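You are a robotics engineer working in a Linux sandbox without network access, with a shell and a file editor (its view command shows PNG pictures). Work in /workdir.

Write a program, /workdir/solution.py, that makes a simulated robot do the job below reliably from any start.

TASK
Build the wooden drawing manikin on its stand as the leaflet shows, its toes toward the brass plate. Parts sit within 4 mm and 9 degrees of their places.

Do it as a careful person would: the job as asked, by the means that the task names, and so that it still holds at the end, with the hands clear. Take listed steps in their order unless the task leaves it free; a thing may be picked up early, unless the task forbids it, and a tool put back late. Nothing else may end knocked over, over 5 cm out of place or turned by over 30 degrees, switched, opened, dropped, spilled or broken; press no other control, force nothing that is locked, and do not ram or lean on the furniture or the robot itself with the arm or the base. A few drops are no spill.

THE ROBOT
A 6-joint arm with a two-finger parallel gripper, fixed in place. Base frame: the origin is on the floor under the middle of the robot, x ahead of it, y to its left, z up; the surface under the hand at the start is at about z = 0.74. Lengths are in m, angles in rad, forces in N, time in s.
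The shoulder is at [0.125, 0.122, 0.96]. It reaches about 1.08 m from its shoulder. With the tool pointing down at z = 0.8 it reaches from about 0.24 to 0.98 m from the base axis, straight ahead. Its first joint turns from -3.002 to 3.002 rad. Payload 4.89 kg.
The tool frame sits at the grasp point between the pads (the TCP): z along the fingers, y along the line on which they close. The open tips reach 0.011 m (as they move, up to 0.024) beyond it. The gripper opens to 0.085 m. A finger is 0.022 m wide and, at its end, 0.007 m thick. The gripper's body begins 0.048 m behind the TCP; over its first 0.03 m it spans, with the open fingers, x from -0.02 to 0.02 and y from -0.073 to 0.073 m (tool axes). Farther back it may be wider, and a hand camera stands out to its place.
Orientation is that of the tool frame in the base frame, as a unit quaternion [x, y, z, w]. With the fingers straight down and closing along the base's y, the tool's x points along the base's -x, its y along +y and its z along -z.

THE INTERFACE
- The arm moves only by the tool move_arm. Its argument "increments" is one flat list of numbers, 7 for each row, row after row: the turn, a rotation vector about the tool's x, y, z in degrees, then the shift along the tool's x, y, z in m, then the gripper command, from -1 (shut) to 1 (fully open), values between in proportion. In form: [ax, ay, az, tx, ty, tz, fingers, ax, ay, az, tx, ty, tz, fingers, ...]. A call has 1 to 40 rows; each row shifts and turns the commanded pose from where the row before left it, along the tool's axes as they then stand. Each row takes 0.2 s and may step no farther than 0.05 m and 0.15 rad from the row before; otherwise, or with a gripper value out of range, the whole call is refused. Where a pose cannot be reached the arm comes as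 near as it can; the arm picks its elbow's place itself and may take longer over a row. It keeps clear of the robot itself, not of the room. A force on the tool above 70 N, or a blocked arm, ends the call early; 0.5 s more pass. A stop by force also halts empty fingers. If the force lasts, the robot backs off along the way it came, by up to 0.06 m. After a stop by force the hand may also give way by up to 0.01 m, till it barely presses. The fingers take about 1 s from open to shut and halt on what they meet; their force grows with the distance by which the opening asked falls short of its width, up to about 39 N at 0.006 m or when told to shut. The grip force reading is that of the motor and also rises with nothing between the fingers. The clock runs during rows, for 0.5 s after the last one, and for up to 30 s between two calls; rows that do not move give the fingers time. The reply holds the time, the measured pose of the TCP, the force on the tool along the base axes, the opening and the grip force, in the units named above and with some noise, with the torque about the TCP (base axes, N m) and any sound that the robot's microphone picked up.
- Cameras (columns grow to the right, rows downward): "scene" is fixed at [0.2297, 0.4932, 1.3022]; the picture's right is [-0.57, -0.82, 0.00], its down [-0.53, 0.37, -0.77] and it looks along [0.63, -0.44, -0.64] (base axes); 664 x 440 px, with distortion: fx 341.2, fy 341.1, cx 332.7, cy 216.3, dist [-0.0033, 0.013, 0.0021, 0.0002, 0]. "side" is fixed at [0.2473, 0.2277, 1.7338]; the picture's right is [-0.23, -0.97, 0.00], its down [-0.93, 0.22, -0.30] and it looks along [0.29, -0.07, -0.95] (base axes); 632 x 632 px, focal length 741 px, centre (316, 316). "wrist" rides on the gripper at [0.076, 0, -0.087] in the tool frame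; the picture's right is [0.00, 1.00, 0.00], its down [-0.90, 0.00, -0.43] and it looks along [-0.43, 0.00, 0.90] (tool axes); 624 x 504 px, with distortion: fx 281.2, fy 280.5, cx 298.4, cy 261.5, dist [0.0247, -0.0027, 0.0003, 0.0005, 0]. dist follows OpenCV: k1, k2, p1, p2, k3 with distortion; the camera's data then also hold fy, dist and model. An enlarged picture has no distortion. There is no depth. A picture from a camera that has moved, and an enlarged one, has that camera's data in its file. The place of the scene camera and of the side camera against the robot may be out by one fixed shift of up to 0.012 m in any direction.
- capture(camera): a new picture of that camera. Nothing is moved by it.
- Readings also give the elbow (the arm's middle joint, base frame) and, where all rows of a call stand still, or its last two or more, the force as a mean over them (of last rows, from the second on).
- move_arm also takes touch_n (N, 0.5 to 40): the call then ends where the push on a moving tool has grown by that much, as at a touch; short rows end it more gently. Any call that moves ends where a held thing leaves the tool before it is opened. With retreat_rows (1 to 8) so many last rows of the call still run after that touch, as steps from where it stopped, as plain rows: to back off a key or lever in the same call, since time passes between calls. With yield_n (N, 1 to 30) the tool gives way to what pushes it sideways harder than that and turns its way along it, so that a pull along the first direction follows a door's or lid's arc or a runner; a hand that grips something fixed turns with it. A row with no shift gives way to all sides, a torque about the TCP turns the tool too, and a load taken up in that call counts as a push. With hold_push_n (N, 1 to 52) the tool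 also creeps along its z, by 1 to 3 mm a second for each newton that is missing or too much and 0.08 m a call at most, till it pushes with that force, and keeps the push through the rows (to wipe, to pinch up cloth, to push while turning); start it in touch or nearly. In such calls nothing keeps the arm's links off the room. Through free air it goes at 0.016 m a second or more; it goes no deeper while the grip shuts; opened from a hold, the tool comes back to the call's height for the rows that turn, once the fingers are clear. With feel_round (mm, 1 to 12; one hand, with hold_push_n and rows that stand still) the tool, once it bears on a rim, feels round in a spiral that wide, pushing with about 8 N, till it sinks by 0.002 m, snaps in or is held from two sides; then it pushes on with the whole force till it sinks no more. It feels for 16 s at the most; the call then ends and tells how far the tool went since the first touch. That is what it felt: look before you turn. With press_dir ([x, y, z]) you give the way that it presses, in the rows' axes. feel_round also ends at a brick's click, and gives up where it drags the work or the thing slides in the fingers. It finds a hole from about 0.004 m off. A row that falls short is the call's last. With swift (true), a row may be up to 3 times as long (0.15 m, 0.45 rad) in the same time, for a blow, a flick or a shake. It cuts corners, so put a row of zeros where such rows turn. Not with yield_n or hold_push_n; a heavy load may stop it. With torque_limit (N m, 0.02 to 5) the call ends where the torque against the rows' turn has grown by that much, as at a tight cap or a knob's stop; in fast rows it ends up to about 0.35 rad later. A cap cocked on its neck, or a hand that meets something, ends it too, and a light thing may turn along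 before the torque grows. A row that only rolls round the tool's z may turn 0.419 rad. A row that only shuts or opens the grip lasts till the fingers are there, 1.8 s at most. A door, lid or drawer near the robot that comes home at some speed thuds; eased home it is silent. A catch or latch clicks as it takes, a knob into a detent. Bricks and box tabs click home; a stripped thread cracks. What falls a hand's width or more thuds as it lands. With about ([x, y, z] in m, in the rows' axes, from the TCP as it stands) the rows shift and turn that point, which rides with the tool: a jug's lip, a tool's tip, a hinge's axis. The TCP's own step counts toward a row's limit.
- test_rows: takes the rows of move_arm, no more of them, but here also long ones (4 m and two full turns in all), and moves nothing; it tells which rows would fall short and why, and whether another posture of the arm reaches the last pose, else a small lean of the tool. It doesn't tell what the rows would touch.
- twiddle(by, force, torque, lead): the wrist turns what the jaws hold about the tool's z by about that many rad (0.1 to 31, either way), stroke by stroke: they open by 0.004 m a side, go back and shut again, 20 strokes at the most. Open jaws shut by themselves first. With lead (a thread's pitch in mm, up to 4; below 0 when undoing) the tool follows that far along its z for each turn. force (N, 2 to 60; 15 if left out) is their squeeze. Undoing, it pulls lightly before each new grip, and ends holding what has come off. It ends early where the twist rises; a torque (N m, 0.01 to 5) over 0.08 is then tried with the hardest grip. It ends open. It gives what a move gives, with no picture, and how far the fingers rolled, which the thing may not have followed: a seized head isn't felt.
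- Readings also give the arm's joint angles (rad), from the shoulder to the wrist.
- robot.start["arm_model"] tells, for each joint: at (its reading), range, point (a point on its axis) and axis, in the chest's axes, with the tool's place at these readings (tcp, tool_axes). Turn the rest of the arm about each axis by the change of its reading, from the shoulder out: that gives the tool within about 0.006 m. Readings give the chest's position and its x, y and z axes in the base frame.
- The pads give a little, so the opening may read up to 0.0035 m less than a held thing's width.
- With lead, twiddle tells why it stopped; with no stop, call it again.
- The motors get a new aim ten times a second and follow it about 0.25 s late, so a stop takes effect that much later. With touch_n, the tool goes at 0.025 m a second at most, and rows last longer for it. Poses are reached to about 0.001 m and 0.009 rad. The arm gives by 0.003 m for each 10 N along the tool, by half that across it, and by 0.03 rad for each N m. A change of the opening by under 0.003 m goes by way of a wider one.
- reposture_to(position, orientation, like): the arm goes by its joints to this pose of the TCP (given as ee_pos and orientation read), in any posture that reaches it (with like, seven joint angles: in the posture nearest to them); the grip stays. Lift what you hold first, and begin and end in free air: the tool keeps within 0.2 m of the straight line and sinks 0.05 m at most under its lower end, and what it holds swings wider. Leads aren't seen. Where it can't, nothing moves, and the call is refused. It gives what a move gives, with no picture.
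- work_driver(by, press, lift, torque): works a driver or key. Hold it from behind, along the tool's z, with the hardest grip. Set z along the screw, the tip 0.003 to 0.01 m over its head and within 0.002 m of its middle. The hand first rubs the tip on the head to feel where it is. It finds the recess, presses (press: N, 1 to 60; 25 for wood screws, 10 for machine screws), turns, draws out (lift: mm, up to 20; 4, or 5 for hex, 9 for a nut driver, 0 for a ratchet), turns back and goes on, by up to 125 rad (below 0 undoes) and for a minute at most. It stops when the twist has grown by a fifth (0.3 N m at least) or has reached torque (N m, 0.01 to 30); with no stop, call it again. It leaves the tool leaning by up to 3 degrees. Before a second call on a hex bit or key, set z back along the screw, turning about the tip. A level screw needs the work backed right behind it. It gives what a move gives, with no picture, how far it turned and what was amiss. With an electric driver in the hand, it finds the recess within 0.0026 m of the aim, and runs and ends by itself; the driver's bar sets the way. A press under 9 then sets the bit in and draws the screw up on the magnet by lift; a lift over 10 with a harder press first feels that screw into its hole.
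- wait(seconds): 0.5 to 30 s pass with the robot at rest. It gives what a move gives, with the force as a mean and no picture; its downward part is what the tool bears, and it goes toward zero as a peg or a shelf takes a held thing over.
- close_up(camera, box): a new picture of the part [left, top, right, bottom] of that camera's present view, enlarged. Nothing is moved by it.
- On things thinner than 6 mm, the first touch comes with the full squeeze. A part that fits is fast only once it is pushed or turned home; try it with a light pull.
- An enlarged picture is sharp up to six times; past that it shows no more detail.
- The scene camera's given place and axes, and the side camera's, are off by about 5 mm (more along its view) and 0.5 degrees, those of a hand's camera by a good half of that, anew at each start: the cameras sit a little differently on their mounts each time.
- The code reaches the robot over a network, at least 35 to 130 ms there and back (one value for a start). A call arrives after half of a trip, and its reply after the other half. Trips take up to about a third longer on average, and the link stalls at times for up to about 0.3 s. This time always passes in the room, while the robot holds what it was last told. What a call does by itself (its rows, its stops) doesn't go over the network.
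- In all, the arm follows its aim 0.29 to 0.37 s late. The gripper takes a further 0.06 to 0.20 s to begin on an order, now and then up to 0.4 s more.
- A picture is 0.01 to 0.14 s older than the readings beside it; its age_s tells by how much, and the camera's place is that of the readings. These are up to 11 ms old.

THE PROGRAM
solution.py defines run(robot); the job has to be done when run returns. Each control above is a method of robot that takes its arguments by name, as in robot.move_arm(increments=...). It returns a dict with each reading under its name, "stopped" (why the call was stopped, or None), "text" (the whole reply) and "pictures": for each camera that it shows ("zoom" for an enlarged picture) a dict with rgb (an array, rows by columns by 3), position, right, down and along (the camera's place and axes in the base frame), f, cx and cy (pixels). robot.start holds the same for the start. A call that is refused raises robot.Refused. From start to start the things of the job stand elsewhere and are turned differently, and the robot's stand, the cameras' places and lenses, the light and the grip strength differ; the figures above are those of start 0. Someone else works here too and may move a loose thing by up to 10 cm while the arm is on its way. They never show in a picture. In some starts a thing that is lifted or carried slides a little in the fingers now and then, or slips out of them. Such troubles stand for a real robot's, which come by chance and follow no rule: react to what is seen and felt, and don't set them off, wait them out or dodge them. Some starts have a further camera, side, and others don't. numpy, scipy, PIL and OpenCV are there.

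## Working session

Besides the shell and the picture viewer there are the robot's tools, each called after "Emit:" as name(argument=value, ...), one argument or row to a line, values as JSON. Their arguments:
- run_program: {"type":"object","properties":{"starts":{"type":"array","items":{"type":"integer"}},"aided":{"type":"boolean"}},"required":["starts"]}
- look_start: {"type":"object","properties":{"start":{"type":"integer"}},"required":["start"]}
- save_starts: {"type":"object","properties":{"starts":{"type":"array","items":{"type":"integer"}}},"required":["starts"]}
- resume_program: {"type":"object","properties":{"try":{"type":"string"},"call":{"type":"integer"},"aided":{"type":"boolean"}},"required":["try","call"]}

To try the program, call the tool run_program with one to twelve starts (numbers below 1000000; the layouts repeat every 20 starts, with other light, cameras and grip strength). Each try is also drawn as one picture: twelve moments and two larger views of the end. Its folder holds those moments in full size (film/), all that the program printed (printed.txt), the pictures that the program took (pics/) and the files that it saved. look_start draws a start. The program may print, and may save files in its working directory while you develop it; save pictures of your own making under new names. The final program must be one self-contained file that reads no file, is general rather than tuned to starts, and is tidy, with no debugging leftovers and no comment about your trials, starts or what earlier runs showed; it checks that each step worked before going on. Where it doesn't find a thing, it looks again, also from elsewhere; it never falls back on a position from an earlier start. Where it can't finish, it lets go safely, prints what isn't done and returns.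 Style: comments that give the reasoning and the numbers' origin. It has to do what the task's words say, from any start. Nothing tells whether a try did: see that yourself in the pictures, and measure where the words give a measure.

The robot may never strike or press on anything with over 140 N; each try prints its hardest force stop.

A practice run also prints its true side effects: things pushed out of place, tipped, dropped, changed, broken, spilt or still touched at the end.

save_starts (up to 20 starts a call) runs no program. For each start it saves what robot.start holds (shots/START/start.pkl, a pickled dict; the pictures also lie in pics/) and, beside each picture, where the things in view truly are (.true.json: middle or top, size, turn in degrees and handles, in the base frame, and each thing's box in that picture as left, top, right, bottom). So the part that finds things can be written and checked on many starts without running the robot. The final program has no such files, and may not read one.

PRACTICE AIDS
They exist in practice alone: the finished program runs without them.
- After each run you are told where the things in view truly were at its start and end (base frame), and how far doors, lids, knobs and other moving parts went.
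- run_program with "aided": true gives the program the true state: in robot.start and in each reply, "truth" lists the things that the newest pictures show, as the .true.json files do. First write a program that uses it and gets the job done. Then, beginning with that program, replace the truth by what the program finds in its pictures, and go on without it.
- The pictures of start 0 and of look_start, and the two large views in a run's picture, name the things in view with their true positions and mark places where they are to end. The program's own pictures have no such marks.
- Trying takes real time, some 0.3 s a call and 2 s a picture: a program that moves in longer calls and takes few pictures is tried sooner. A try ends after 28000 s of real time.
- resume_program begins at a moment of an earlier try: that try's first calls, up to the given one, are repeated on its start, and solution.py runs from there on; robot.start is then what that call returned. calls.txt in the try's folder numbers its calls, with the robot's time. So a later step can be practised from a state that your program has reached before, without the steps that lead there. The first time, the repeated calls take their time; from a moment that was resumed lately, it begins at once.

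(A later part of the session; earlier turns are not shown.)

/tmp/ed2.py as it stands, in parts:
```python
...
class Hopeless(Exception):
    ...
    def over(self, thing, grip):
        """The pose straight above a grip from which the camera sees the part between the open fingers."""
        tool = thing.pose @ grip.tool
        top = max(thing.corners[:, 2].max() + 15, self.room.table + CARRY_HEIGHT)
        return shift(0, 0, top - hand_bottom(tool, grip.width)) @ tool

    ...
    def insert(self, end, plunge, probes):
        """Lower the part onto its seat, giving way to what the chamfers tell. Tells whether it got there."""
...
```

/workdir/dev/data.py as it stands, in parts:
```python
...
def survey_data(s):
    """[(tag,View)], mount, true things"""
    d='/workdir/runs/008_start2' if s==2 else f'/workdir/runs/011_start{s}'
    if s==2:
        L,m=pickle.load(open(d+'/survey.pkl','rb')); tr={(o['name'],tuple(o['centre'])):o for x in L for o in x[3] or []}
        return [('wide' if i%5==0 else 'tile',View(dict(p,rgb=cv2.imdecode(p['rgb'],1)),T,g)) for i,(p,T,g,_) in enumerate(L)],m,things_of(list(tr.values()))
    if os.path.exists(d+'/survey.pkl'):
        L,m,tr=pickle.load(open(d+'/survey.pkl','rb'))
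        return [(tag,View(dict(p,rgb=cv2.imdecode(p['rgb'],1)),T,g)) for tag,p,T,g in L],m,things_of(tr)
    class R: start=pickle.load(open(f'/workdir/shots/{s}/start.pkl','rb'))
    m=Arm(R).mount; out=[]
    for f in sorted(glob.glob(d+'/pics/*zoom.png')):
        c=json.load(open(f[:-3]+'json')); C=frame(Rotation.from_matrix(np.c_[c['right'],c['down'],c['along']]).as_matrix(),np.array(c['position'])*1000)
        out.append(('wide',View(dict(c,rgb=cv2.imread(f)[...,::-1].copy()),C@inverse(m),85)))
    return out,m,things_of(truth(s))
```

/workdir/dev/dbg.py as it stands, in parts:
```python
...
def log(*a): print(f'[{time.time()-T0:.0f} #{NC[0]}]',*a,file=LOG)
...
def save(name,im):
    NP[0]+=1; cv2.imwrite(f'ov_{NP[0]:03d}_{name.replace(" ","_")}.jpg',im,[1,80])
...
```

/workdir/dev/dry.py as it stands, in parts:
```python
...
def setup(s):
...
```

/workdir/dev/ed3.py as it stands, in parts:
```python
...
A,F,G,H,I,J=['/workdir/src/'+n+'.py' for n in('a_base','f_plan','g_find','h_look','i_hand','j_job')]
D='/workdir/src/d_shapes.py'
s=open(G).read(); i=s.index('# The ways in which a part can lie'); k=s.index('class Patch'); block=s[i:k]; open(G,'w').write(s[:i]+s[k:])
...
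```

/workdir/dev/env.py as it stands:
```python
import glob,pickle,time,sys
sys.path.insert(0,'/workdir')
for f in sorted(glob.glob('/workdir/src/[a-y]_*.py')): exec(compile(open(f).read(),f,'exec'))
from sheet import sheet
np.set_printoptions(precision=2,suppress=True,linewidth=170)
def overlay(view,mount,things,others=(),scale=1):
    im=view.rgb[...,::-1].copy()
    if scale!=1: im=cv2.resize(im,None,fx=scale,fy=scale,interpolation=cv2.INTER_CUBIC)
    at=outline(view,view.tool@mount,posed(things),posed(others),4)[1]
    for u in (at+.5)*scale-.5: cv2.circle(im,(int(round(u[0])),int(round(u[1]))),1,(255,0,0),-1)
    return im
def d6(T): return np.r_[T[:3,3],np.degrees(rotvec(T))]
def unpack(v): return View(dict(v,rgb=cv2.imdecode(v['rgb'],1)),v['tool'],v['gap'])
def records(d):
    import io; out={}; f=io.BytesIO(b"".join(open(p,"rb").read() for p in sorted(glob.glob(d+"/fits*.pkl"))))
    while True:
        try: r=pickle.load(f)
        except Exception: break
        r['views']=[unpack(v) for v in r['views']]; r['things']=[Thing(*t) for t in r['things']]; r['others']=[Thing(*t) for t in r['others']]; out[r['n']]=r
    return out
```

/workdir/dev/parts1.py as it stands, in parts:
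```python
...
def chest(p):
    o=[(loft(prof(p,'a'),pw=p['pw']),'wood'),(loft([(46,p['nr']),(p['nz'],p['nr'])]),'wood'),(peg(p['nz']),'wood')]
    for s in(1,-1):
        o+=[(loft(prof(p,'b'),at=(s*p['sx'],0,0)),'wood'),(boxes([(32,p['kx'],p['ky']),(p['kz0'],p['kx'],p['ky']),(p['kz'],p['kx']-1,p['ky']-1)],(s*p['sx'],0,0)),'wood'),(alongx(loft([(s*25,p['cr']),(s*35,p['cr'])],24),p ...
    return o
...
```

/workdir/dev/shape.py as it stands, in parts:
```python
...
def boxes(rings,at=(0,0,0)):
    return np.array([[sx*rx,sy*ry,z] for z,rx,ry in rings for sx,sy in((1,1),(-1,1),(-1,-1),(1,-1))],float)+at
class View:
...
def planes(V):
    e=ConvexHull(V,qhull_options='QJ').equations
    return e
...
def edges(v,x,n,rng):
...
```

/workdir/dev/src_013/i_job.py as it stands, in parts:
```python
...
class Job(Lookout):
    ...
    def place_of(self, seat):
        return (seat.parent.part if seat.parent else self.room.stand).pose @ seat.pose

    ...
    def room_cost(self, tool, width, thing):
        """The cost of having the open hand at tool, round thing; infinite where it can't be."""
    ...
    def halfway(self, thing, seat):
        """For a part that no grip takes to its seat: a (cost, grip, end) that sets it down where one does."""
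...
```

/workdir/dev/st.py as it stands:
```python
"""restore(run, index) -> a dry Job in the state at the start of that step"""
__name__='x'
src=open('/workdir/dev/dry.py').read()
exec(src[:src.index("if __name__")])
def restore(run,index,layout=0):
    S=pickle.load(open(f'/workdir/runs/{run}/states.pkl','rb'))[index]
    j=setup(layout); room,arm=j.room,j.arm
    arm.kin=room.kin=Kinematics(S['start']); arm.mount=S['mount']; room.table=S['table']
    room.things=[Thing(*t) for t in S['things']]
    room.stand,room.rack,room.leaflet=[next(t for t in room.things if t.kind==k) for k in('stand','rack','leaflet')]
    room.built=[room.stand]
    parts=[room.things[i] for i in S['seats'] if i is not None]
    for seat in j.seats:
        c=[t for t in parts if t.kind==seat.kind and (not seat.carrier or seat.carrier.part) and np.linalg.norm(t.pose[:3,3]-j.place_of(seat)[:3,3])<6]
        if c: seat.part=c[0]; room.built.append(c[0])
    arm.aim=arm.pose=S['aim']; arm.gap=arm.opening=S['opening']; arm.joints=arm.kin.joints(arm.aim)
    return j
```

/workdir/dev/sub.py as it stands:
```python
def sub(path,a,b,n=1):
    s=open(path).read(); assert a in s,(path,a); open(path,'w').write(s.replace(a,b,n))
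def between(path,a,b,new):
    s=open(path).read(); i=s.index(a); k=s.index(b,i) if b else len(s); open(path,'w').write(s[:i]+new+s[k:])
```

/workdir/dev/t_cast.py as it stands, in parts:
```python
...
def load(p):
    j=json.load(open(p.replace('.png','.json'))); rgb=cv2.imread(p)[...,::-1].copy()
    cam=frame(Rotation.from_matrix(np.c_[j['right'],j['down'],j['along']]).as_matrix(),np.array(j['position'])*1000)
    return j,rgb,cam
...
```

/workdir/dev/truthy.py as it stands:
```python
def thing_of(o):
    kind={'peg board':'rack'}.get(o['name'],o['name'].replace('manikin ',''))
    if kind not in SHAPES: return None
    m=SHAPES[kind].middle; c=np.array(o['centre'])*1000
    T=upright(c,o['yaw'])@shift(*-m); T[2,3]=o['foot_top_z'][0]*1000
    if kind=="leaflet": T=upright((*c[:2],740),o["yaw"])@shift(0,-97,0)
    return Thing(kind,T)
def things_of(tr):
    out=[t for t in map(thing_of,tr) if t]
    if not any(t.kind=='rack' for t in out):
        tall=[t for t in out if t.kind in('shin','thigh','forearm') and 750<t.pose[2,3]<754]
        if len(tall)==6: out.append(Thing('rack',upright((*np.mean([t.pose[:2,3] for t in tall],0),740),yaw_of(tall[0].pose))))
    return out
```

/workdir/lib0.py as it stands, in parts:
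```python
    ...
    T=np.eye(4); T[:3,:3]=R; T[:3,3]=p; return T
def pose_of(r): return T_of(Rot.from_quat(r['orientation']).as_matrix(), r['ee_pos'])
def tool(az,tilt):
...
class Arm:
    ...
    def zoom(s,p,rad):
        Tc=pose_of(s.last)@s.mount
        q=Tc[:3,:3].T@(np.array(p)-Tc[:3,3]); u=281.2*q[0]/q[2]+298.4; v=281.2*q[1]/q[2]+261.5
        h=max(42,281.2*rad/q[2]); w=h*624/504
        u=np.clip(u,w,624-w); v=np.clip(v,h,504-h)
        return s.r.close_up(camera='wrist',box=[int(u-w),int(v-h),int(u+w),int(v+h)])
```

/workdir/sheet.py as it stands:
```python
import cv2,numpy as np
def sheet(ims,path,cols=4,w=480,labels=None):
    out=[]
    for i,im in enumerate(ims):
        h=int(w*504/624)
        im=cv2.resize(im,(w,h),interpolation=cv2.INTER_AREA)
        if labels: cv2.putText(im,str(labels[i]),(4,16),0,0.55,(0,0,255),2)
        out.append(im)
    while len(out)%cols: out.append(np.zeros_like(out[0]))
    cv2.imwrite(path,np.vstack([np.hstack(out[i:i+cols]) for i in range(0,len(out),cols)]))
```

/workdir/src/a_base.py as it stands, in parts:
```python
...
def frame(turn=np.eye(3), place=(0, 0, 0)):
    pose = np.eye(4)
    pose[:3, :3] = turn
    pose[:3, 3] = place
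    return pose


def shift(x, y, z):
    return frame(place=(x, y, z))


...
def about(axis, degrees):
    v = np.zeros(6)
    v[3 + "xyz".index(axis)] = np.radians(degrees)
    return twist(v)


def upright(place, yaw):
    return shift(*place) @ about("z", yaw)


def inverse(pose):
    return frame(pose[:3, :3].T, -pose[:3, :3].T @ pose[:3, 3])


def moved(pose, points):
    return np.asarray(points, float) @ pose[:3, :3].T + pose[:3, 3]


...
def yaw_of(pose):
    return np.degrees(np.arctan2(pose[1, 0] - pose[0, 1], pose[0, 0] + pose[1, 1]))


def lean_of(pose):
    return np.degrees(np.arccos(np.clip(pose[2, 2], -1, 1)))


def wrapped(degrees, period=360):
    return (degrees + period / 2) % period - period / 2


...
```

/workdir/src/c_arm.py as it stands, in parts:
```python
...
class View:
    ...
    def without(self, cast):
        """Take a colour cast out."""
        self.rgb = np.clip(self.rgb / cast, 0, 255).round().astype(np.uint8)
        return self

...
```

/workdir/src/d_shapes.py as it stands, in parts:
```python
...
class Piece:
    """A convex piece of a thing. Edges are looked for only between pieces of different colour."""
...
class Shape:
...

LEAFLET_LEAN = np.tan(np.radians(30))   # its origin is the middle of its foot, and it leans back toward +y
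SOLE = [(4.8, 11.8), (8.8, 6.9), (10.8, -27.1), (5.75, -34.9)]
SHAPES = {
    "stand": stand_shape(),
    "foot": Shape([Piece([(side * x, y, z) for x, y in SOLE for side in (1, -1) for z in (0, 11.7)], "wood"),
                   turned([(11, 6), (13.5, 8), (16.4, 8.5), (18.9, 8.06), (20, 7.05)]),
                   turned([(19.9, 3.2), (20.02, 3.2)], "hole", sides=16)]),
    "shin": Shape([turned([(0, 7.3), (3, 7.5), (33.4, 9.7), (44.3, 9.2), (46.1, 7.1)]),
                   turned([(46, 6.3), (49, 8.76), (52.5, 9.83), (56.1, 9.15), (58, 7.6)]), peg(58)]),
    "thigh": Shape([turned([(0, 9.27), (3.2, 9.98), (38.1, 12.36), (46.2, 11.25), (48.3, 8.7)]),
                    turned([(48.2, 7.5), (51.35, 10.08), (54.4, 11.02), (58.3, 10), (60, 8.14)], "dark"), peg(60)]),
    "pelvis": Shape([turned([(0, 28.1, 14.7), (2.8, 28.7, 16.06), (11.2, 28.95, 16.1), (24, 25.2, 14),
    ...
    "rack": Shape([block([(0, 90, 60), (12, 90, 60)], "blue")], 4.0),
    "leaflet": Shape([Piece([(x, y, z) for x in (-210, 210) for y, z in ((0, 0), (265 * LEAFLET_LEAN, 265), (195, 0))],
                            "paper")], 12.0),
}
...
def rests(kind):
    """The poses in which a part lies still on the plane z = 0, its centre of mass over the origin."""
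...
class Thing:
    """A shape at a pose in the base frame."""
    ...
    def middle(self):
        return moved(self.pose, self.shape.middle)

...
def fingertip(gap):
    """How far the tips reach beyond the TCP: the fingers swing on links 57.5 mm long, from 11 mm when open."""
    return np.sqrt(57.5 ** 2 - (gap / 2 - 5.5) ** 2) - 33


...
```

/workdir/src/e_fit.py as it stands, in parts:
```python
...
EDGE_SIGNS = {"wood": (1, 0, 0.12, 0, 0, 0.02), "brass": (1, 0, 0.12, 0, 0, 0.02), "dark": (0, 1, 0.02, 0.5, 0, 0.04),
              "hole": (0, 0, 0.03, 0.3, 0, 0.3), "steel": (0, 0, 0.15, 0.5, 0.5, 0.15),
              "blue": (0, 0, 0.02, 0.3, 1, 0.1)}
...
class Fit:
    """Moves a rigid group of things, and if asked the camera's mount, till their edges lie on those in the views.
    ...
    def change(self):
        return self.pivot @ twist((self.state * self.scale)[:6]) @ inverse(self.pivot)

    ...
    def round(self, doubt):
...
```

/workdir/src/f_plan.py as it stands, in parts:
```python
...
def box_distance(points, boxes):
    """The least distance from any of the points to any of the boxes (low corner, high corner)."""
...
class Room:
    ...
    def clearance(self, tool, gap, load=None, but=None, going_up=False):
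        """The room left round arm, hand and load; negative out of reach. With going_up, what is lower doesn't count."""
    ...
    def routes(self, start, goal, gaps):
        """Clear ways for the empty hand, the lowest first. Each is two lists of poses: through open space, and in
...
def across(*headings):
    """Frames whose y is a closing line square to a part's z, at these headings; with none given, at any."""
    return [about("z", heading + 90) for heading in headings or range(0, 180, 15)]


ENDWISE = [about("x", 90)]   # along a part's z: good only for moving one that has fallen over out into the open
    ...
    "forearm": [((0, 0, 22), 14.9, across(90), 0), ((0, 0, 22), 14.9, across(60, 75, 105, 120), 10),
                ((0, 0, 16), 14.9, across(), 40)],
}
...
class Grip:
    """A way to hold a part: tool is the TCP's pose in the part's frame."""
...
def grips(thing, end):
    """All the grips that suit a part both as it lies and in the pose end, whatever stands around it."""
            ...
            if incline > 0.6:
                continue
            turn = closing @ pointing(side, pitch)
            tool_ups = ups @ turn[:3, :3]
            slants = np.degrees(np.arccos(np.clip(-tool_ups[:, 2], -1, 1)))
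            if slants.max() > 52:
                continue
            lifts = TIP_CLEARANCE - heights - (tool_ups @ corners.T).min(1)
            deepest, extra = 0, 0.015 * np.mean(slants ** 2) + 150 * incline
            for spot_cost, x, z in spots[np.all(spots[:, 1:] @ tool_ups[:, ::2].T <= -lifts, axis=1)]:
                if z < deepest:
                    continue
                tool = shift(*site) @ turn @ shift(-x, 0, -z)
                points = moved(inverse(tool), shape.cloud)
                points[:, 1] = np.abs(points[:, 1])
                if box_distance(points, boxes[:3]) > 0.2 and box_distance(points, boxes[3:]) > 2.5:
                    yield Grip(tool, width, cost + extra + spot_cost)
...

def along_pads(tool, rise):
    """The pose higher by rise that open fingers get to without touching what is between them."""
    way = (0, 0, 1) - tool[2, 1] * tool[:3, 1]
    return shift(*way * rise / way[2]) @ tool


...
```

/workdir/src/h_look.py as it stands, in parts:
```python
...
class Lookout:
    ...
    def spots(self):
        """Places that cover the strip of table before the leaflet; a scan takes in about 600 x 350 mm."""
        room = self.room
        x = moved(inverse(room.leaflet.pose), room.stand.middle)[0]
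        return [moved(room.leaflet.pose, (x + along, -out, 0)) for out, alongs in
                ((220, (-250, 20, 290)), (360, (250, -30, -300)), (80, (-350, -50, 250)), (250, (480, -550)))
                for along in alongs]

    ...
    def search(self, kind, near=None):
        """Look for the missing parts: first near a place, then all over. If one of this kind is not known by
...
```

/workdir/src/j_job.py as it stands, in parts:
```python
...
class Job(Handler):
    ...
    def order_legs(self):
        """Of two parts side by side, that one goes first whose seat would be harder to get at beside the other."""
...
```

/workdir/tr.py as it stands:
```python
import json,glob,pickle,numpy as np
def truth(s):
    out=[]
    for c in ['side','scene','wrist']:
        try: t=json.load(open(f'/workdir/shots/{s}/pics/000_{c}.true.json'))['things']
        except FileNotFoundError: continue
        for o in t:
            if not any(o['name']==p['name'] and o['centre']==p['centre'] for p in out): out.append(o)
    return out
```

View /workdir/pics/b.png

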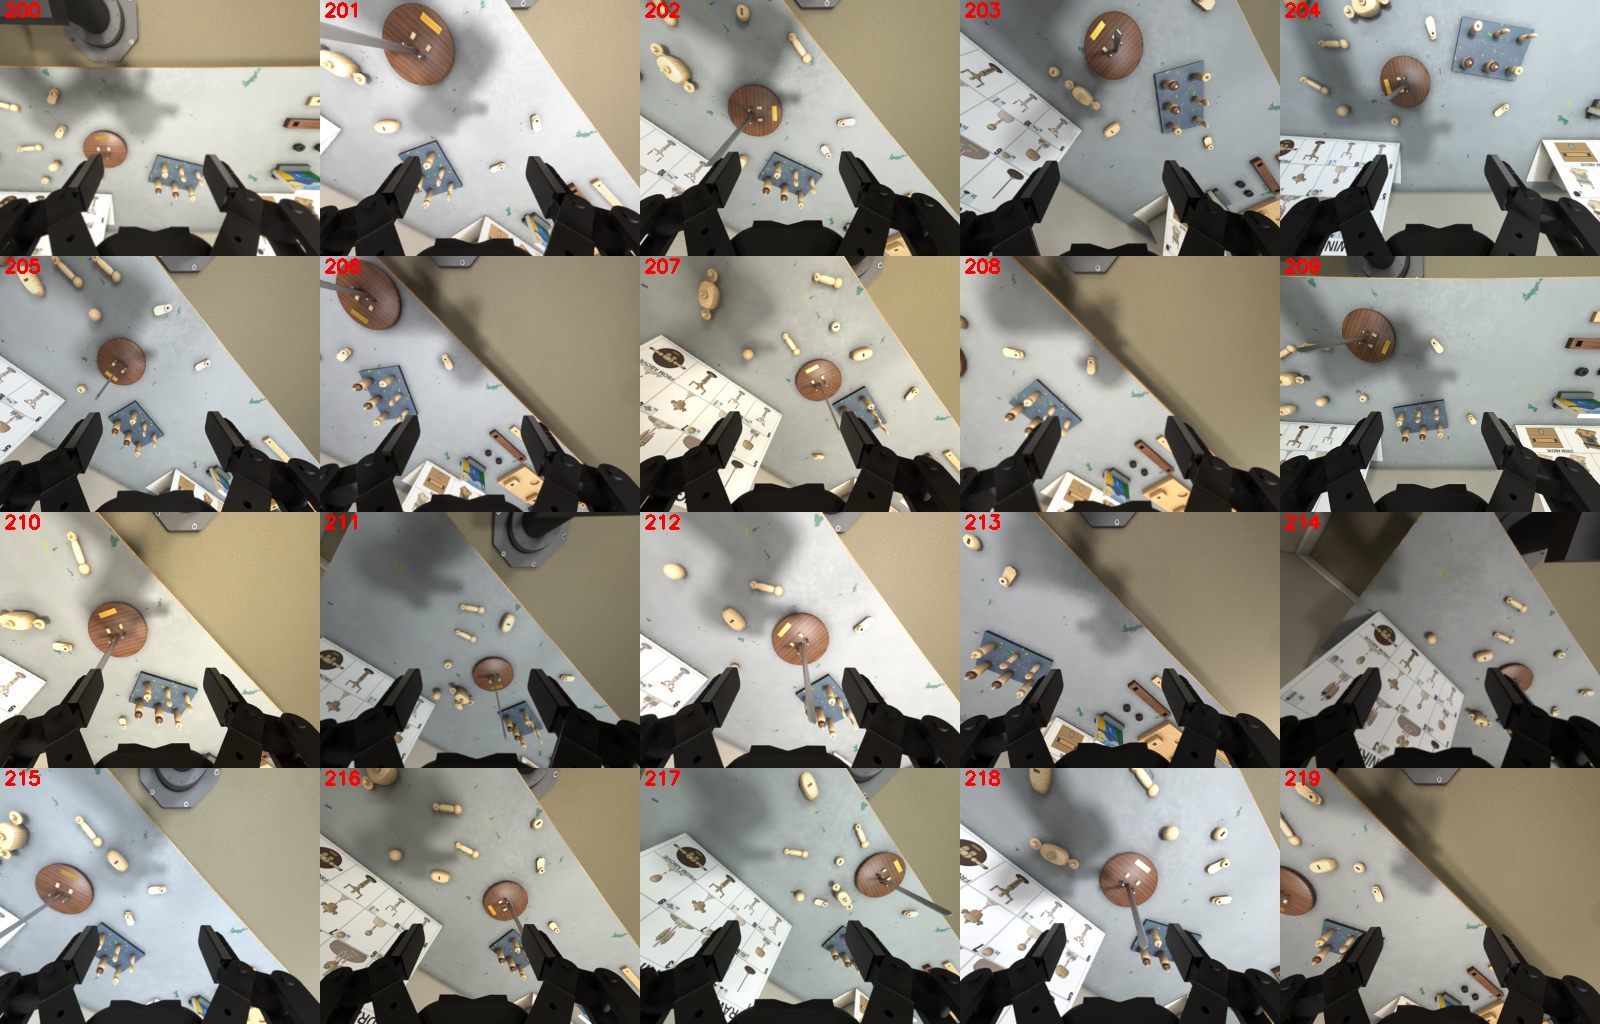

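```bash
cd /workdir; cp runs/019_start105/ov_104_lean.jpg /tmp/x.jpg; python3 -c "
import cv2; cv2.imwrite('pics/a.png',cv2.imread('/tmp/x.jpg'))"; grep -n "LEANING" runs/019_start105/log.txt | head -3; cat > /tmp/t.py <<'E'
exec(open('/workdir/dev/st.py').read())
S=pickle.load(open('/workdir/runs/019_start105/states.pkl','rb')); print(len(S))
j=restore('019_start105',len(S)-2,5)
for t in j.loose: print(t.kind,t.middle,lean_of(t.pose))
print('leaflet',j.room.leaflet.pose[:3,3],yaw_of(j.room.leaflet.pose))
E
python3 /tmp/t.py
```

```text
40:[157 #115] LEANING 3 -> None flat was ('foot', 0)
281:[1144 #545] LEANING 3 -> ('thigh', array([ 776., -519.,  753.]), 88, 'T', array([-0.3, -0.1, -0.7])) flat was None
36
waist ball [ 693.99 -428.47  749.06] 0.0
forearm [ 880.52 -200.11  784.55] 0.0
forearm [ 830.37 -233.35  784.55] 0.0
pelvis [ 417.94 -478.21  754.08] 0.0
chest [ 367.8  -525.55  773.65] 1.9090959104164224e-06
head [ 484.9  -344.21  760.05] 0.0
upper arm [ 399.45 -393.92  752.34] 8.537736462515939e-07
upper arm [ 391.35 -305.67  752.34] 0.0
leaflet [ 590.43 -629.22  740.  ] -136.49457989938833
```

View /workdir/pics/a.png

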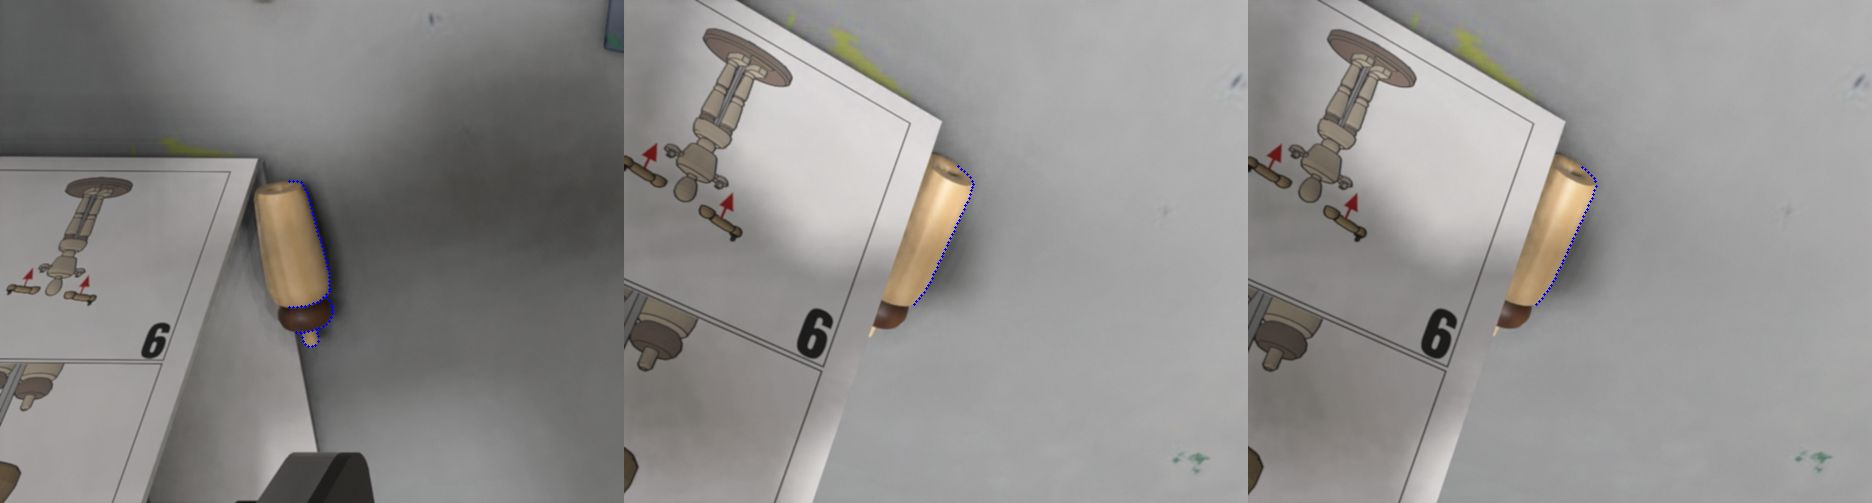

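```bash
cd /workdir; cat dev/dry.py | head -70; cat dev/dry2.py
```

```text
exec(open('/workdir/dev/env.py').read()); exec(open('/workdir/dev/truthy.py').read())
from tr import truth
def setup(s):
    class R: start=pickle.load(open(f'/workdir/shots/{s}/start.pkl','rb'))
    j=Job(R); room=j.room; arm=j.arm
    room.things=[t for t in things_of(truth(s))]
    room.stand,room.rack=[next(t for t in room.things if t.kind==k) for k in('stand','rack')]
    if not any(t.kind=='leaflet' for t in room.things):
        a=unit((room.rack.middle-room.stand.middle)*(1,1,0)); b=bearing_of(a)+180+20
        room.things.append(Thing('leaflet',upright(room.stand.pose[:3,3],b)@shift(200,260,0)))
        while min(np.linalg.norm(t.middle-room.things[-1].middle) if abs(moved(inverse(room.things[-1].pose),t.middle)[0])>260 else -moved(inverse(room.things[-1].pose),t.middle)[1] for t in room.things[:-1])<70: room.things[-1].pose=room.things[-1].pose@shift(0,10,0)
    room.leaflet=min([t for t in room.things if t.kind=='leaflet'],key=lambda t:np.linalg.norm(t.middle-room.stand.middle))
    room.built=[room.stand]; j.missing=[]; j.rows=0; j.hi=[]; j.bad=[]; j.carry=0
    def follow(p,**k):
        j.rows+=len(p)+4.5; arm.aim=arm.pose=p[-1]; q=arm.kin.joints(p[-1]); arm.joints=arm.joints if q is None else q
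        if j.load: j.hi.append(max((q@j.load.grip)[2,3] for q in p)-740); j.carry+=len(p)+4.5
        return False
    arm.follow=follow; arm.learn_aim=lambda:None; arm.allows=lambda p:True
    arm.picture=lambda box=None:np.linalg.norm((arm.pose@arm.mount)[:3,3]-room.stand.pose[:3,3]); j.stand_has_moved=lambda:False
    def slid():
        j.load.thing.pose=arm.pose@j.load.grip; return False
    j.load_has_slid=slid
    def fingers(o): arm.gap=arm.opening=o if o else j.w
    arm.fingers=fingers
    j.fit=lambda *a,**k:type('F',(),dict(match=.9,points=100,change=np.eye(4)))
    take=j.take
    def lose(t):
        r=max(rests(t.kind),key=lambda r:r[2,:3]@t.pose[2,:3]); t.pose=upright((*t.middle[:2],room.table),yaw_of(t.pose@inverse(r)))@r
    def tk(t,g):
        j.w=g.width; take(t,g)
        if g.cost>40: j.bad.append(f'{t.kind} w{g.width} cost {g.cost:.0f}')
    j.take=tk; j.takes=[]; j.lose=lose
    def press(seat,end):
        arm.aim=arm.pose=end@inverse(j.load.grip); c=room.clearance(arm.aim,j.load.gap+9,but=j.load.thing,going_up=True)
        if c<5 or arm.joints[2]>2.65: j.bad.append(f'{seat.kind} clear {c:.1f} q3 {arm.kin.joints(arm.aim)[2]:.2f}')
        return 0
    j.press=press
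    sd=j.set_down
    def set_down(e): j.bad.append(f'half {j.load.thing.kind} {lean_of(e[0]):.0f}'); sd(e)
    j.set_down=set_down
    vf=j.view_from
    def view_from(*a):
        r=vf(*a); who=sys._getframe(1).f_code.co_name
        if not r and who in('measure_carrier','side_views'): j.bad.append('no '+who)
        return r
    j.view_from=view_from
    arm.aim=arm.pose=about('z',15)@shift(540,0,1130)@pointing(180,0)
    return j
def fill(j,seat):
    for _ in range(7):
        try: j.step(seat)
        except Trouble as e:
            j.bad.append(f'{seat.kind}: {e}'); break
        if seat.part: return True
    t=j.load.thing if j.load else next(t for t in j.loose if t.kind==seat.kind); j.load=None
    t.pose=j.place_of(seat)@seat.sag; seat.part=t; j.room.built.append(t); j.arm.aim=j.arm.pose=about('z',15)@shift(540,0,1130)@pointing(180,0)
    return False
if __name__=='__main__':
  for s in map(int,sys.argv[1:]):
    j=setup(s); t0=time.time(); tops=[]; j.order_legs()
    for seat in j.seats:
        j.hi=[]; fill(j,seat); tops.append(round(max(j.hi or [0])-(j.place_of(seat)[2,3]-740+seat.plunge+15)))
        if seat.kind in('foot','thigh','head'): j.side_views([seat.part])
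    j.side_views([q.part for q in j.seats if q.kind in('head','forearm')])
    print(s,j.bad,'stand views',len(j.view_stand())//2,'over hover',tops,'move s',round(j.rows*.2),'carry',round(j.carry*.2),'cpu',round(time.time()-t0),flush=True)
exec(open('/workdir/dev/st.py').read())
for s in map(int,sys.argv[1:]):
    j=setup(s); room=j.room; rng=np.random.default_rng(s); j.order_legs(); out=[]
    for seat in j.seats:
        t=next(t for t in j.loose if t.kind==seat.kind); home=t.pose
        if rng.random()<0.6:
            others=np.vstack([moved(o.pose,o.shape.cloud) for o in room.things if o is not t])
            for _ in range(300):
                a=rng.random(); p=home[:3,3]*a+room.stand.pose[:3,3]*(1-a)+rng.normal(0,60,3); rest=rests(t.kind)[rng.integers(1,len(rests(t.kind)))]
                p[2]=j.ground_at(p); t.pose=upright(p,rng.random()*360)@rest
                c=moved(t.pose,t.shape.cloud[::4]); near=others[(np.linalg.norm(others-t.middle,axis=1)<70)&(others[:,2]>p[2]+.5)]
                if moved(inverse(room.leaflet.pose),p)[1]<-10 and (not len(near) or np.linalg.norm(c[:,None]-near[None],axis=2).min()>1.5): break
            gap=np.linalg.norm(c[:,None]-near[None],axis=2).min() if len(near) else 99
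            j.bad=[]; t0=time.time(); tw=[o for o in j.loose if o.kind==t.kind and o is not t]; k0=[o.kind for o in tw]; L=Job.loose; Job.loose=property(lambda s:[o for o in L.fget(s) if o not in tw]); ok=fill(j,seat); Job.loose=L
            print(s,seat.kind,'lean',round(lean_of(rest)),'on',round(p[2]-room.table),'gap',round(gap),'r',round(np.linalg.norm(p[:2]-j.arm.kin.chest[:2,3])),'ds',round(np.linalg.norm((p-room.stand.pose[:3,3])[:2])),'OK' if ok else 'FAIL',[b for b in j.bad if not ok or 'half' in b],round(time.time()-t0),flush=True)
        else:
            t.pose=j.place_of(seat)@seat.sag; seat.part=t; room.built.append(t)
```

```bash
cd /workdir; for r in runs/01[5-9]_*; do s=${r##*start}; l=$((s%20)); python3 - "$r" $l <<'E'
import sys,re,json,numpy as np,glob
r,l=sys.argv[1],sys.argv[2]
try: t=[x for x in open(r+'/log.txt') if ' scene stand' in x][0]
except Exception: sys.exit()
m=re.search(r'leaflet \[(.*?)\] (\S+)',t); p=np.array(m.group(1).split(),float); yaw=float(m.group(2))
tr=[o for f in glob.glob(f'/workdir/shots/{l}/pics/*.true.json') for o in (lambda j: j if isinstance(j,list) else j.get('things',j))(json.load(open(f))) if 'leaflet' in o['name'] and 'easel' not in o['name']]
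tr=min(tr,key=lambda o:np.linalg.norm(np.array(o.get('centre',o.get('top'))[:2])*1000-p))
c=np.array(tr['centre'][:2])*1000; a=np.radians(yaw); d=c-p
print(r,np.round([d@[np.cos(a),np.sin(a)],d@[-np.sin(a),np.cos(a)]],1),round((tr['yaw']-yaw+45)%90-45,1),tr.get('size'))
E
done
```

```text
runs/018_start0 [5.5 4.6] 0.0 [0.42, 0.193, 0.265]
runs/018_start16 [5.  7.5] -1.0 [0.42, 0.193, 0.265]
runs/018_start9 [  7.1 -10.6] 2.0 [0.42, 0.193, 0.265]
runs/019_start100 [5.4 0.2] 0.0 [0.42, 0.193, 0.265]
runs/019_start116 [1.  4.4] -2.0 [0.42, 0.193, 0.265]Traceback (most recent call last):
  File "<stdin>", line 7, in <module>
ValueError: min() iterable argument is empty
Traceback (most recent call last):
  File "<stdin>", line 7, in <module>
ValueError: min() iterable argument is empty
Traceback (most recent call last):
  File "<stdin>", line 7, in <module>
ValueError: min() iterable argument is empty
Traceback (most recent call last):
  File "<stdin>", line 7, in <module>
ValueError: min() iterable argument is empty
Traceback (most recent call last):
  File "<stdin>", line 7, in <module>
ValueError: min() iterable argument is empty
Traceback (most recent call last):
  File "<stdin>", line 7, in <module>
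ValueError: min() iterable argument is empty
```

```bash
cd /workdir; cat > dev/dry3.py <<'E'
"""parts that have rolled against something: is there a plan?"""
exec(open('/workdir/dev/st.py').read())
from scipy.spatial import cKDTree
def depth(thing,pts):
    p=moved(inverse(thing.pose),pts)
    return min((p@pc.planes[:,:3].T+pc.planes[:,3]).max(1).min() for pc in thing.shape.pieces)
for s in map(int,sys.argv[1:]):
    j=setup(s); room=j.room; rng=np.random.default_rng(s); j.order_legs()
    for seat in j.seats:
        t=next(t for t in j.loose if t.kind==seat.kind)
        if seat.kind in('shin','thigh','waist ball','head','forearm','upper arm','foot'):
            for _ in range(100):
                what=rng.choice(['front','front','side','rack','stand'])
                if what=='front': F=room.leaflet.pose@shift(rng.uniform(-200,200),0,0); o=room.leaflet
                elif what=='side':
                    sg=rng.choice([-1,1]); F=room.leaflet.pose@shift(210*sg,rng.uniform(10,70),0)@about('z',90*sg); o=room.leaflet
                elif what=='rack':
                    k=rng.integers(4); F=room.rack.pose@about('z',90*k)@shift(rng.uniform(-50,50),-(60,90)[k%2],0); o=room.rack
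                else: F=room.stand.pose@shift(0,-6,0)@about('z',rng.uniform(0,360))@shift(0,-70,0); o=room.stand
                rest=rests(t.kind)[rng.integers(1,len(rests(t.kind)))]
                long=np.degrees(np.arctan2(*rest[1::-1,2 if t.kind not in('upper arm','foot') else 0 if t.kind=='upper arm' else 1]))
                yaw=-long+180*rng.integers(2)+(rng.normal(0,3) if rng.random()<.7 else rng.uniform(0,360))
                for d in np.arange(50,0,-.5):
                    t.pose=F@upright((0,-d,0),yaw)@rest
                    if depth(o,moved(t.pose,t.shape.cloud))<0.6: break
                c=moved(t.pose,t.shape.cloud[::3])
                if all(depth(x,c)>3 for x in room.things if x is not t and x is not o and np.linalg.norm(x.middle-t.middle)<300): break
            t0=time.time(); plan=j.halfway(t,j.place_of(seat))
            way=plan and next(room.routes(j.arm.aim,j.over(t,plan[1]),(85,plan[1].width+9)),None)
            print(s,seat.kind,what,'yaw',round(wrapped(yaw+long,180)),'r',round(np.linalg.norm(t.middle[:2]-j.arm.kin.chest[:2,3])),('OK' if way else 'NOWAY',round(plan[0]),plan[1].width) if plan else 'FAIL',round(time.time()-t0),flush=True)
        t.pose=j.place_of(seat)@seat.sag; seat.part=t; room.built.append(t)
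E
(timeout 550 python3 dev/dry3.py 0 5 9 > /tmp/d1.txt 2>&1 &  timeout 550 python3 dev/dry3.py 16 3 7 > /tmp/d2.txt 2>&1; wait); cat /tmp/d1.txt /tmp/d2.txt
```

```text
0 foot stand yaw -2 r 456 ('OK', 63, 17) 8
0 foot front yaw 16 r 644 ('OK', 64, 46.7) 5
0 shin side yaw 12 r 730 FAIL 4
0 shin front yaw 15 r 633 FAIL 4
0 thigh front yaw 4 r 629 ('OK', 112, 70) 4
0 thigh side yaw 0 r 717 ('OK', 172, 70) 5
0 waist ball side yaw -3 r 741 ('OK', 91, 18) 8
0 head rack yaw 1 r 576 ('OK', 123, 40) 11
0 upper arm rack yaw -4 r 626 ('OK', 155, 71.3) 6
0 upper arm stand yaw 1 r 484 ('OK', 128, 71.3) 4
0 forearm front yaw 5 r 635 FAIL 8
0 forearm front yaw 0 r 639 FAIL 9
5 foot rack yaw 3 r 875 ('OK', 64, 46.7) 11
5 foot front yaw 5 r 779 ('OK', 62, 46.7) 5
5 shin front yaw 5 r 766 FAIL 4
5 shin front yaw -3 r 761 ('OK', 126, 68) 4
5 thigh stand yaw 2 r 573 ('OK', 85, 70) 6
5 thigh front yaw 2 r 759 ('OK', 109, 70) 5
5 waist ball front yaw 7 r 803 ('OK', 55, 18) 10
5 head rack yaw -3 r 862 ('OK', 137, 28.6) 9
5 upper arm side yaw -3 r 830 FAIL 4
5 upper arm front yaw 1 r 779 ('OK', 88, 71.3) 5
5 forearm front yaw -6 r 774 FAIL 8
5 forearm rack yaw -48 r 734 ('OK', 163, 14.9) 8
9 foot side yaw 78 r 728 ('OK', 174, 20) 7
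9 foot stand yaw -3 r 425 ('OK', 128, 46.7) 6
9 shin stand yaw 8 r 282 FAIL 3
9 shin front yaw 4 r 685 ('OK', 99, 68) 3
9 thigh rack yaw 1 r 656 ('OK', 124, 70) 4
9 thigh stand yaw -31 r 422 ('OK', 194, 70) 4
9 waist ball stand yaw 2 r 313 ('OK', 61, 18) 7
9 head stand yaw 70 r 341 ('OK', 33, 28.6) 7
9 upper arm side yaw -1 r 668 FAIL 4
9 upper arm stand yaw 28 r 263 FAIL 4
9 forearm front yaw 6 r 653 FAIL 8
9 forearm front yaw 2 r 638 FAIL 7
16 foot side yaw 5 r 787 FAIL 10
16 foot side yaw -1 r 791 FAIL 10
16 shin front yaw -3 r 713 ('OK', 173, 68) 4
16 shin front yaw 2 r 739 ('OK', 111, 68) 4
16 thigh stand yaw -72 r 601 ('OK', 10, 24.7) 4
16 thigh stand yaw 0 r 528 ('OK', 83, 70) 4
16 waist ball front yaw 2 r 701 ('OK', 43, 18) 11
16 head rack yaw 54 r 665 ('OK', 73, 28.6) 5
16 upper arm front yaw 44 r 705 ('OK', 10, 15) 7
16 upper arm stand yaw 0 r 542 ('OK', 131, 71.3) 3
16 forearm rack yaw 2 r 778 FAIL 8
16 forearm stand yaw 0 r 606 FAIL 8
3 foot stand yaw -1 r 590 ('OK', 133, 46.7) 8
3 foot stand yaw -3 r 549 ('OK', 88, 46.7) 4
3 shin front yaw -1 r 826 ('OK', 155, 68) 4
3 shin rack yaw -1 r 580 ('OK', 170, 68) 4
3 thigh stand yaw 5 r 434 ('OK', 95, 70) 4
3 thigh front yaw 31 r 792 ('OK', 40, 24.7) 4
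3 waist ball front yaw 3 r 840 ('OK', 41, 18) 8
3 head side yaw 75 r 771 ('OK', 55, 28.6) 6
3 upper arm rack yaw 79 r 562 ('OK', 13, 15) 6
3 upper arm rack yaw -26 r 439 FAIL 5
3 forearm rack yaw 2 r 590 FAIL 7
3 forearm rack yaw 2 r 445 FAIL 9
7 foot stand yaw -1 r 451 ('OK', 44, 46.7) 9
7 foot rack yaw -12 r 496 ('OK', 91, 46.7) 13
7 shin stand yaw -3 r 604 ('OK', 151, 68) 4
7 shin front yaw -75 r 804 ('OK', 9, 19.6) 3
7 thigh side yaw -1 r 981 FAIL 3
7 thigh stand yaw -1 r 503 ('OK', 78, 70) 5
7 waist ball stand yaw -5 r 452 ('OK', 52, 18) 11
7 head rack yaw -2 r 492 ('OK', 85, 40) 12
7 upper arm stand yaw 56 r 627 ('OK', 19, 15) 5
7 upper arm front yaw -4 r 791 ('OK', 121, 71.3) 5
7 forearm rack yaw 0 r 672 FAIL 8
7 forearm front yaw -4 r 878 FAIL 7
```

```bash
cd /workdir; cp -r src dev/src_019; cat dev/sub.py; cat > /tmp/e.py <<'E'
import sys; sys.path.insert(0,'/workdir/dev')
from sub import *
sub('src/d_shapes.py','''LEAFLET_LEAN = np.tan(np.radians(30))   # its origin is the middle of its foot, and it leans back toward +y
''','''LEAFLET_LEAN = np.tan(np.radians(30))   # its origin is the middle of its foot, and it leans back toward +y


def leaflet_shape():
    """A card folded into a tent with open ends: front, back and floor."""
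    folds = [(0, 0), (265 * LEAFLET_LEAN, 265), (193, 0)]
    return Shape([Piece([(x, y + d, z + d) for x in (-210, 210) for y, z in ends for d in (0, 0.5)], "paper")
                  for ends in itertools.combinations(folds, 2)], 8.0)


''')
sub('src/d_shapes.py','''Shape([Piece([(x, y, z) for x in (-210, 210) for y, z in ((0, 0), (265 * LEAFLET_LEAN, 265), (195, 0))],
                            "paper")], 12.0),''','leaflet_shape(),')
sub('src/f_plan.py','''((0, 0, 16), 14.9, across(), 40)],''','''((0, 0, 16), 14.9, across(), 40), ((0, 0, 32.5), 65, ENDWISE, 60)],''')
sub('src/f_plan.py',between('src/f_plan.py','''            deepest, extra = 0,''','''

def along_pads'''),'''            extra, taken = 0.015 * np.mean(slants ** 2) + 150 * incline, []
            for spot_cost, x, z in spots[np.all(spots[:, 1:] @ tool_ups[:, ::2].T <= -lifts, axis=1)]:
                # A part that has fallen over may lie where there is room only for the pads' tips or their edges.
                if taken and not (z >= fingertip(width) - 5 or abs(x) == 8) \\
                        or any(abs(x - x2) < 5 and abs(z - z2) < 4 for x2, z2 in taken):
                    continue
                tool = shift(*site) @ turn @ shift(-x, 0, -z)
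                points = moved(inverse(tool), shape.cloud)
                points[:, 1] = np.abs(points[:, 1])
                if box_distance(points, boxes[:3]) > 0.2 and box_distance(points, boxes[3:]) > 2.5:
                    yield Grip(tool, width, cost + extra + spot_cost + 25 * bool(taken))
                    taken.append((x, z))
                    if lean_of(thing.pose) < 5:
                        break
''')
E
python3 /tmp/e.py; sed -n '/^def grips/,/^def along/p' src/f_plan.py | tail -22
```

```text
def sub(path,a,b,n=1):
    s=open(path).read(); assert a in s,(path,a); open(path,'w').write(s.replace(a,b,n))
def between(path,a,b,new):
    s=open(path).read(); i=s.index(a); k=s.index(b,i) if b else len(s); open(path,'w').write(s[:i]+new+s[k:])
            turn = closing @ pointing(side, pitch)
            tool_ups = ups @ turn[:3, :3]
            slants = np.degrees(np.arccos(np.clip(-tool_ups[:, 2], -1, 1)))
            if slants.max() > 52:
                continue
            lifts = TIP_CLEARANCE - heights - (tool_ups @ corners.T).min(1)
            deepest, extra = 0, 0.015 * np.mean(slants ** 2) + 150 * incline
            for spot_cost, x, z in spots[np.all(spots[:, 1:] @ tool_ups[:, ::2].T <= -lifts, axis=1)]:
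                if z < deepest:
                    continue
                tool = shift(*site) @ turn @ shift(-x, 0, -z)
                points = moved(inverse(tool), shape.cloud)
                points[:, 1] = np.abs(points[:, 1])
                if box_distance(points, boxes[:3]) > 0.2 and box_distance(points, boxes[3:]) > 2.5:
                    yield Grip(tool, width, cost + extra + spot_cost)
                    if deepest or lean_of(thing.pose) < 5:
                        break
                    # A part that has fallen over may lie where there is room only for the fingers' tips.
                    deepest, extra = max(z + 3, fingertip(width) - 5), extra + 25


def along_pads(tool, rise):Traceback (most recent call last):
  File "/tmp/e.py", line 18, in <module>
    sub('src/f_plan.py',between('src/f_plan.py','''            deepest, extra = 0,''','''
                        ~~~~~~~^^^^^^^^^^^^^^^^^^^^^^^^^^^^^^^^^^^^^^^^^^^^^^^^^^^^^^^^^^
    
    
    def along_pads'''),'''            extra, taken = 0.015 * np.mean(slants ** 2) + 150 * incline, []
    ^^^^^^^^^^^^^^^^^^
TypeError: between() missing 1 required positional argument: 'new'
```

```bash
cd /workdir; cat > /tmp/e.py <<'E'
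import sys; sys.path.insert(0,'/workdir/dev')
from sub import *
between('src/f_plan.py','''            deepest, extra = 0,''','''

def along_pads''','''            extra, taken = 0.015 * np.mean(slants ** 2) + 150 * incline, []
            for spot_cost, x, z in spots[np.all(spots[:, 1:] @ tool_ups[:, ::2].T <= -lifts, axis=1)]:
                if any(np.hypot(x - other_x, z - other_z) < 7 for other_x, other_z in taken):
                    continue
                tool = shift(*site) @ turn @ shift(-x, 0, -z)
                points = moved(inverse(tool), shape.cloud)
                points[:, 1] = np.abs(points[:, 1])
                if box_distance(points, boxes[:3]) > 0.2 and box_distance(points, boxes[3:]) > 2.5:
                    yield Grip(tool, width, cost + extra + spot_cost + 25 * bool(taken))
                    # Only a part that has fallen over may lie where there is room just for the pads' tips or edges.
                    if lean_of(thing.pose) < 5:
                        break
                    taken.append((x, z))
''')
E
python3 /tmp/e.py; (timeout 560 python3 dev/dry3.py 0 5 9 > /tmp/d1.txt 2>&1 &  timeout 560 python3 dev/dry3.py 16 3 7 > /tmp/d2.txt 2>&1; wait); cat /tmp/d1.txt /tmp/d2.txt | awk '/FAIL|NOWAY|forearm|Error/{print} {n++; t+=$NF} END{print n, t/n}'
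```

```text
0 shin side yaw 12 r 728 ('NOWAY', 157, 68) 5
0 thigh side yaw 0 r 715 FAIL 4
0 waist ball side yaw -3 r 738 FAIL 10
0 forearm front yaw 5 r 635 FAIL 8
0 forearm front yaw 0 r 639 FAIL 8
5 upper arm side yaw -3 r 830 FAIL 5
5 forearm front yaw -6 r 774 FAIL 8
5 forearm rack yaw -48 r 734 ('OK', 163, 14.9) 9
9 foot side yaw 78 r 726 FAIL 10
9 upper arm stand yaw 28 r 263 FAIL 4
9 forearm front yaw 6 r 653 FAIL 8
9 forearm front yaw 2 r 638 FAIL 7
16 foot side yaw -1 r 791 FAIL 11
16 forearm rack yaw 2 r 778 FAIL 9
16 forearm stand yaw 0 r 606 FAIL 9
3 foot stand yaw -1 r 590 FAIL 12
3 forearm rack yaw 2 r 590 FAIL 8
3 forearm rack yaw 2 r 445 FAIL 9
7 thigh side yaw -1 r 977 FAIL 3
7 forearm rack yaw 0 r 672 FAIL 8
7 forearm front yaw -4 r 878 FAIL 8
72 7.15278
```

```bash
cd /workdir; cat > /tmp/t.py <<'E'
exec(open('/workdir/dev/st.py').read())
j=setup(0); room=j.room
t=next(t for t in j.loose if t.kind=='forearm'); rest=rests('forearm')[1]; print(rest)
t.pose=room.leaflet.pose@upright((0,-9,0),np.degrees(-np.arctan2(*rest[1::-1,2])))@rest
print(moved(inverse(room.leaflet.pose),t.corners).max(0))
G=list(grips(t,upright((500,0,740),0)@rest)); print(collections.Counter(g.width for g in G))
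for g in sorted([g for g in G if g.width==65],key=lambda g:g.cost)[:20]:
    T=t.pose@g.tool; print(round(g.cost),moved(inverse(g.tool),(0,0,32.5)),round(lean_of(T@about('x',180))),room.clearance(T,74,but=t,going_up=True),j.room_cost(T,65,t))
E
python3 /tmp/t.py
```

```text
[[ 1.    0.    0.    0.  ]
 [ 0.   -0.08 -1.   26.63]
 [ 0.    1.   -0.08  8.5 ]
 [ 0.    0.    0.    1.  ]]
[38.25 -0.5  15.38]
Counter({14.9: 92})
```

```bash
cd /workdir; cat > /tmp/e.py <<'E'
import sys; sys.path.insert(0,'/workdir/dev')
from sub import *
sub('src/f_plan.py','''((0, 0, 32.5), 65, ENDWISE, 60)],''','''((0, 0, 32.5), 65, [about("x", 85.5), about("x", 94.5)], 60)],   # it lies aslant by 4.5''')
E
python3 /tmp/e.py; python3 /tmp/t.py | tail -12; cat > /tmp/t2.py <<'E'
exec(open('/workdir/dev/env.py').read())
import json
EDGE_SIGNS['paper']=(0,0,0.15,0.3,0.3,0.03)
def load(p):
    j=json.load(open(p.replace('.png','.json'))); rgb=cv2.imread(p)[...,::-1].copy()
    cam=frame(Rotation.from_matrix(np.c_[j['right'],j['down'],j['along']]).as_matrix(),np.array(j['position'])*1000)
    return j,rgb,cam
ims=[]
for s in (100,105,114,116,119):
    d=f'runs/019_start{s}'; S=pickle.load(open(d+'/states.pkl','rb'))[0]
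    st=S['start']; pose=frame(Rotation.from_quat(st['orientation']).as_matrix(),np.array(st['ee_pos'])*1000); L=st['pictures']['wrist']
    m0=inverse(pose)@frame(Rotation.from_matrix(np.c_[L['right'],L['down'],L['along']]).as_matrix(),np.array(L['position'])*1000)
    views=[]
    for p in sorted(glob.glob(d+'/pics/*zoom.png'))[:6]:
        j,rgb,cam=load(p); views.append(View(dict(j,rgb=rgb),cam@inverse(m0),85).without(S['cast']))
    th=[Thing(*t) for t in S['things']]; lf=next(t for t in th if t.kind=='leaflet'); oth=[t for t in th if t is not lf]
    t0=time.time(); f=Fit([lf],oth,views,S['mount'],lf.pose,(12,12,0.01,0,0,3),16)
    lf.pose=f.change@lf.pose
    tr=[o for r in records(d).values() if r['who']=='lean' and r['truth'] for o in r['truth'] if 'leaflet' in o['name']]
    tr=min(tr,key=lambda o:np.linalg.norm(np.array(o['centre'])*1000-lf.middle)) if tr else None
    print(s,d6(inverse(f.pivot)@f.change@f.pivot),f.match,f.worst,f.points,tr and (moved(inverse(lf.pose),np.array(tr['centre'])*1000)-lf.shape.middle,wrapped(tr['yaw']-yaw_of(lf.pose),90)),time.time()-t0)
    ims.append(np.hstack([cv2.resize(overlay(v,S['mount'],[lf],oth),(312,252),interpolation=cv2.INTER_AREA) for v in views]))
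    if s==105: np.save('/tmp/lf105.npy',lf.pose)
cv2.imwrite('pics/a.png',np.vstack(ims))
E
python3 /tmp/t2.py
```

```text
82 [ 6.    0.   15.77] 20 -2.372159580247967 inf
82 [-6.    0.   15.77] 20 1.0028053132268724 inf
91 [-8.    0.   14.77] 0 12.744809034091872 2.621629775895779
91 [ 8.    0.   14.77] 0 0.0 inf
91 [-8.    0.   14.77] 0 0.0 inf
91 [ 8.    0.   14.77] 0 0.0 inf
92 [ 8.    0.   15.77] 30 2.3245748804363195 inf
92 [-8.    0.   15.77] 30 -33.17322714976108 inf
92 [ 8.    0.   15.77] 30 -33.17322714976108 inf
92 [-8.    0.   15.77] 30 2.3245748804363187 inf
102 [ 8.    0.   15.77] 40 5.602648777853986 43.170068452737674
102 [-8.    0.   15.77] 40 -46.84565302843997 inf
100 [ 5.19  4.3  -0.    0.    0.    0.13] 0.7617628603378869 0.5808080808080808 640 None 4.55363392829895
105 [10.32  9.3  -0.    0.    0.    0.02] 0.8910469722693831 0.672 292 (array([-1.4 , -7.24,  0.25]), np.float64(0.4754048139045608)) 0.7057950496673584
114 [ 1.34  4.94 -0.    0.    0.    0.26] 0.5885089785035199 0.16666666666666666 468 (array([108.  ,  -2.06,   0.25]), np.float64(-0.22630935369906524)) 2.5188605785369873
116 [-0.44  8.59 -0.    0.    0.   -1.17] 0.8738683244364521 0.6037735849056604 380 None 0.9396495819091797
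119 [-2.28 -1.42 -0.    0.    0.   -0.4 ] 0.7353284051474841 0.5546875 293 None 1.5923655033111572
```

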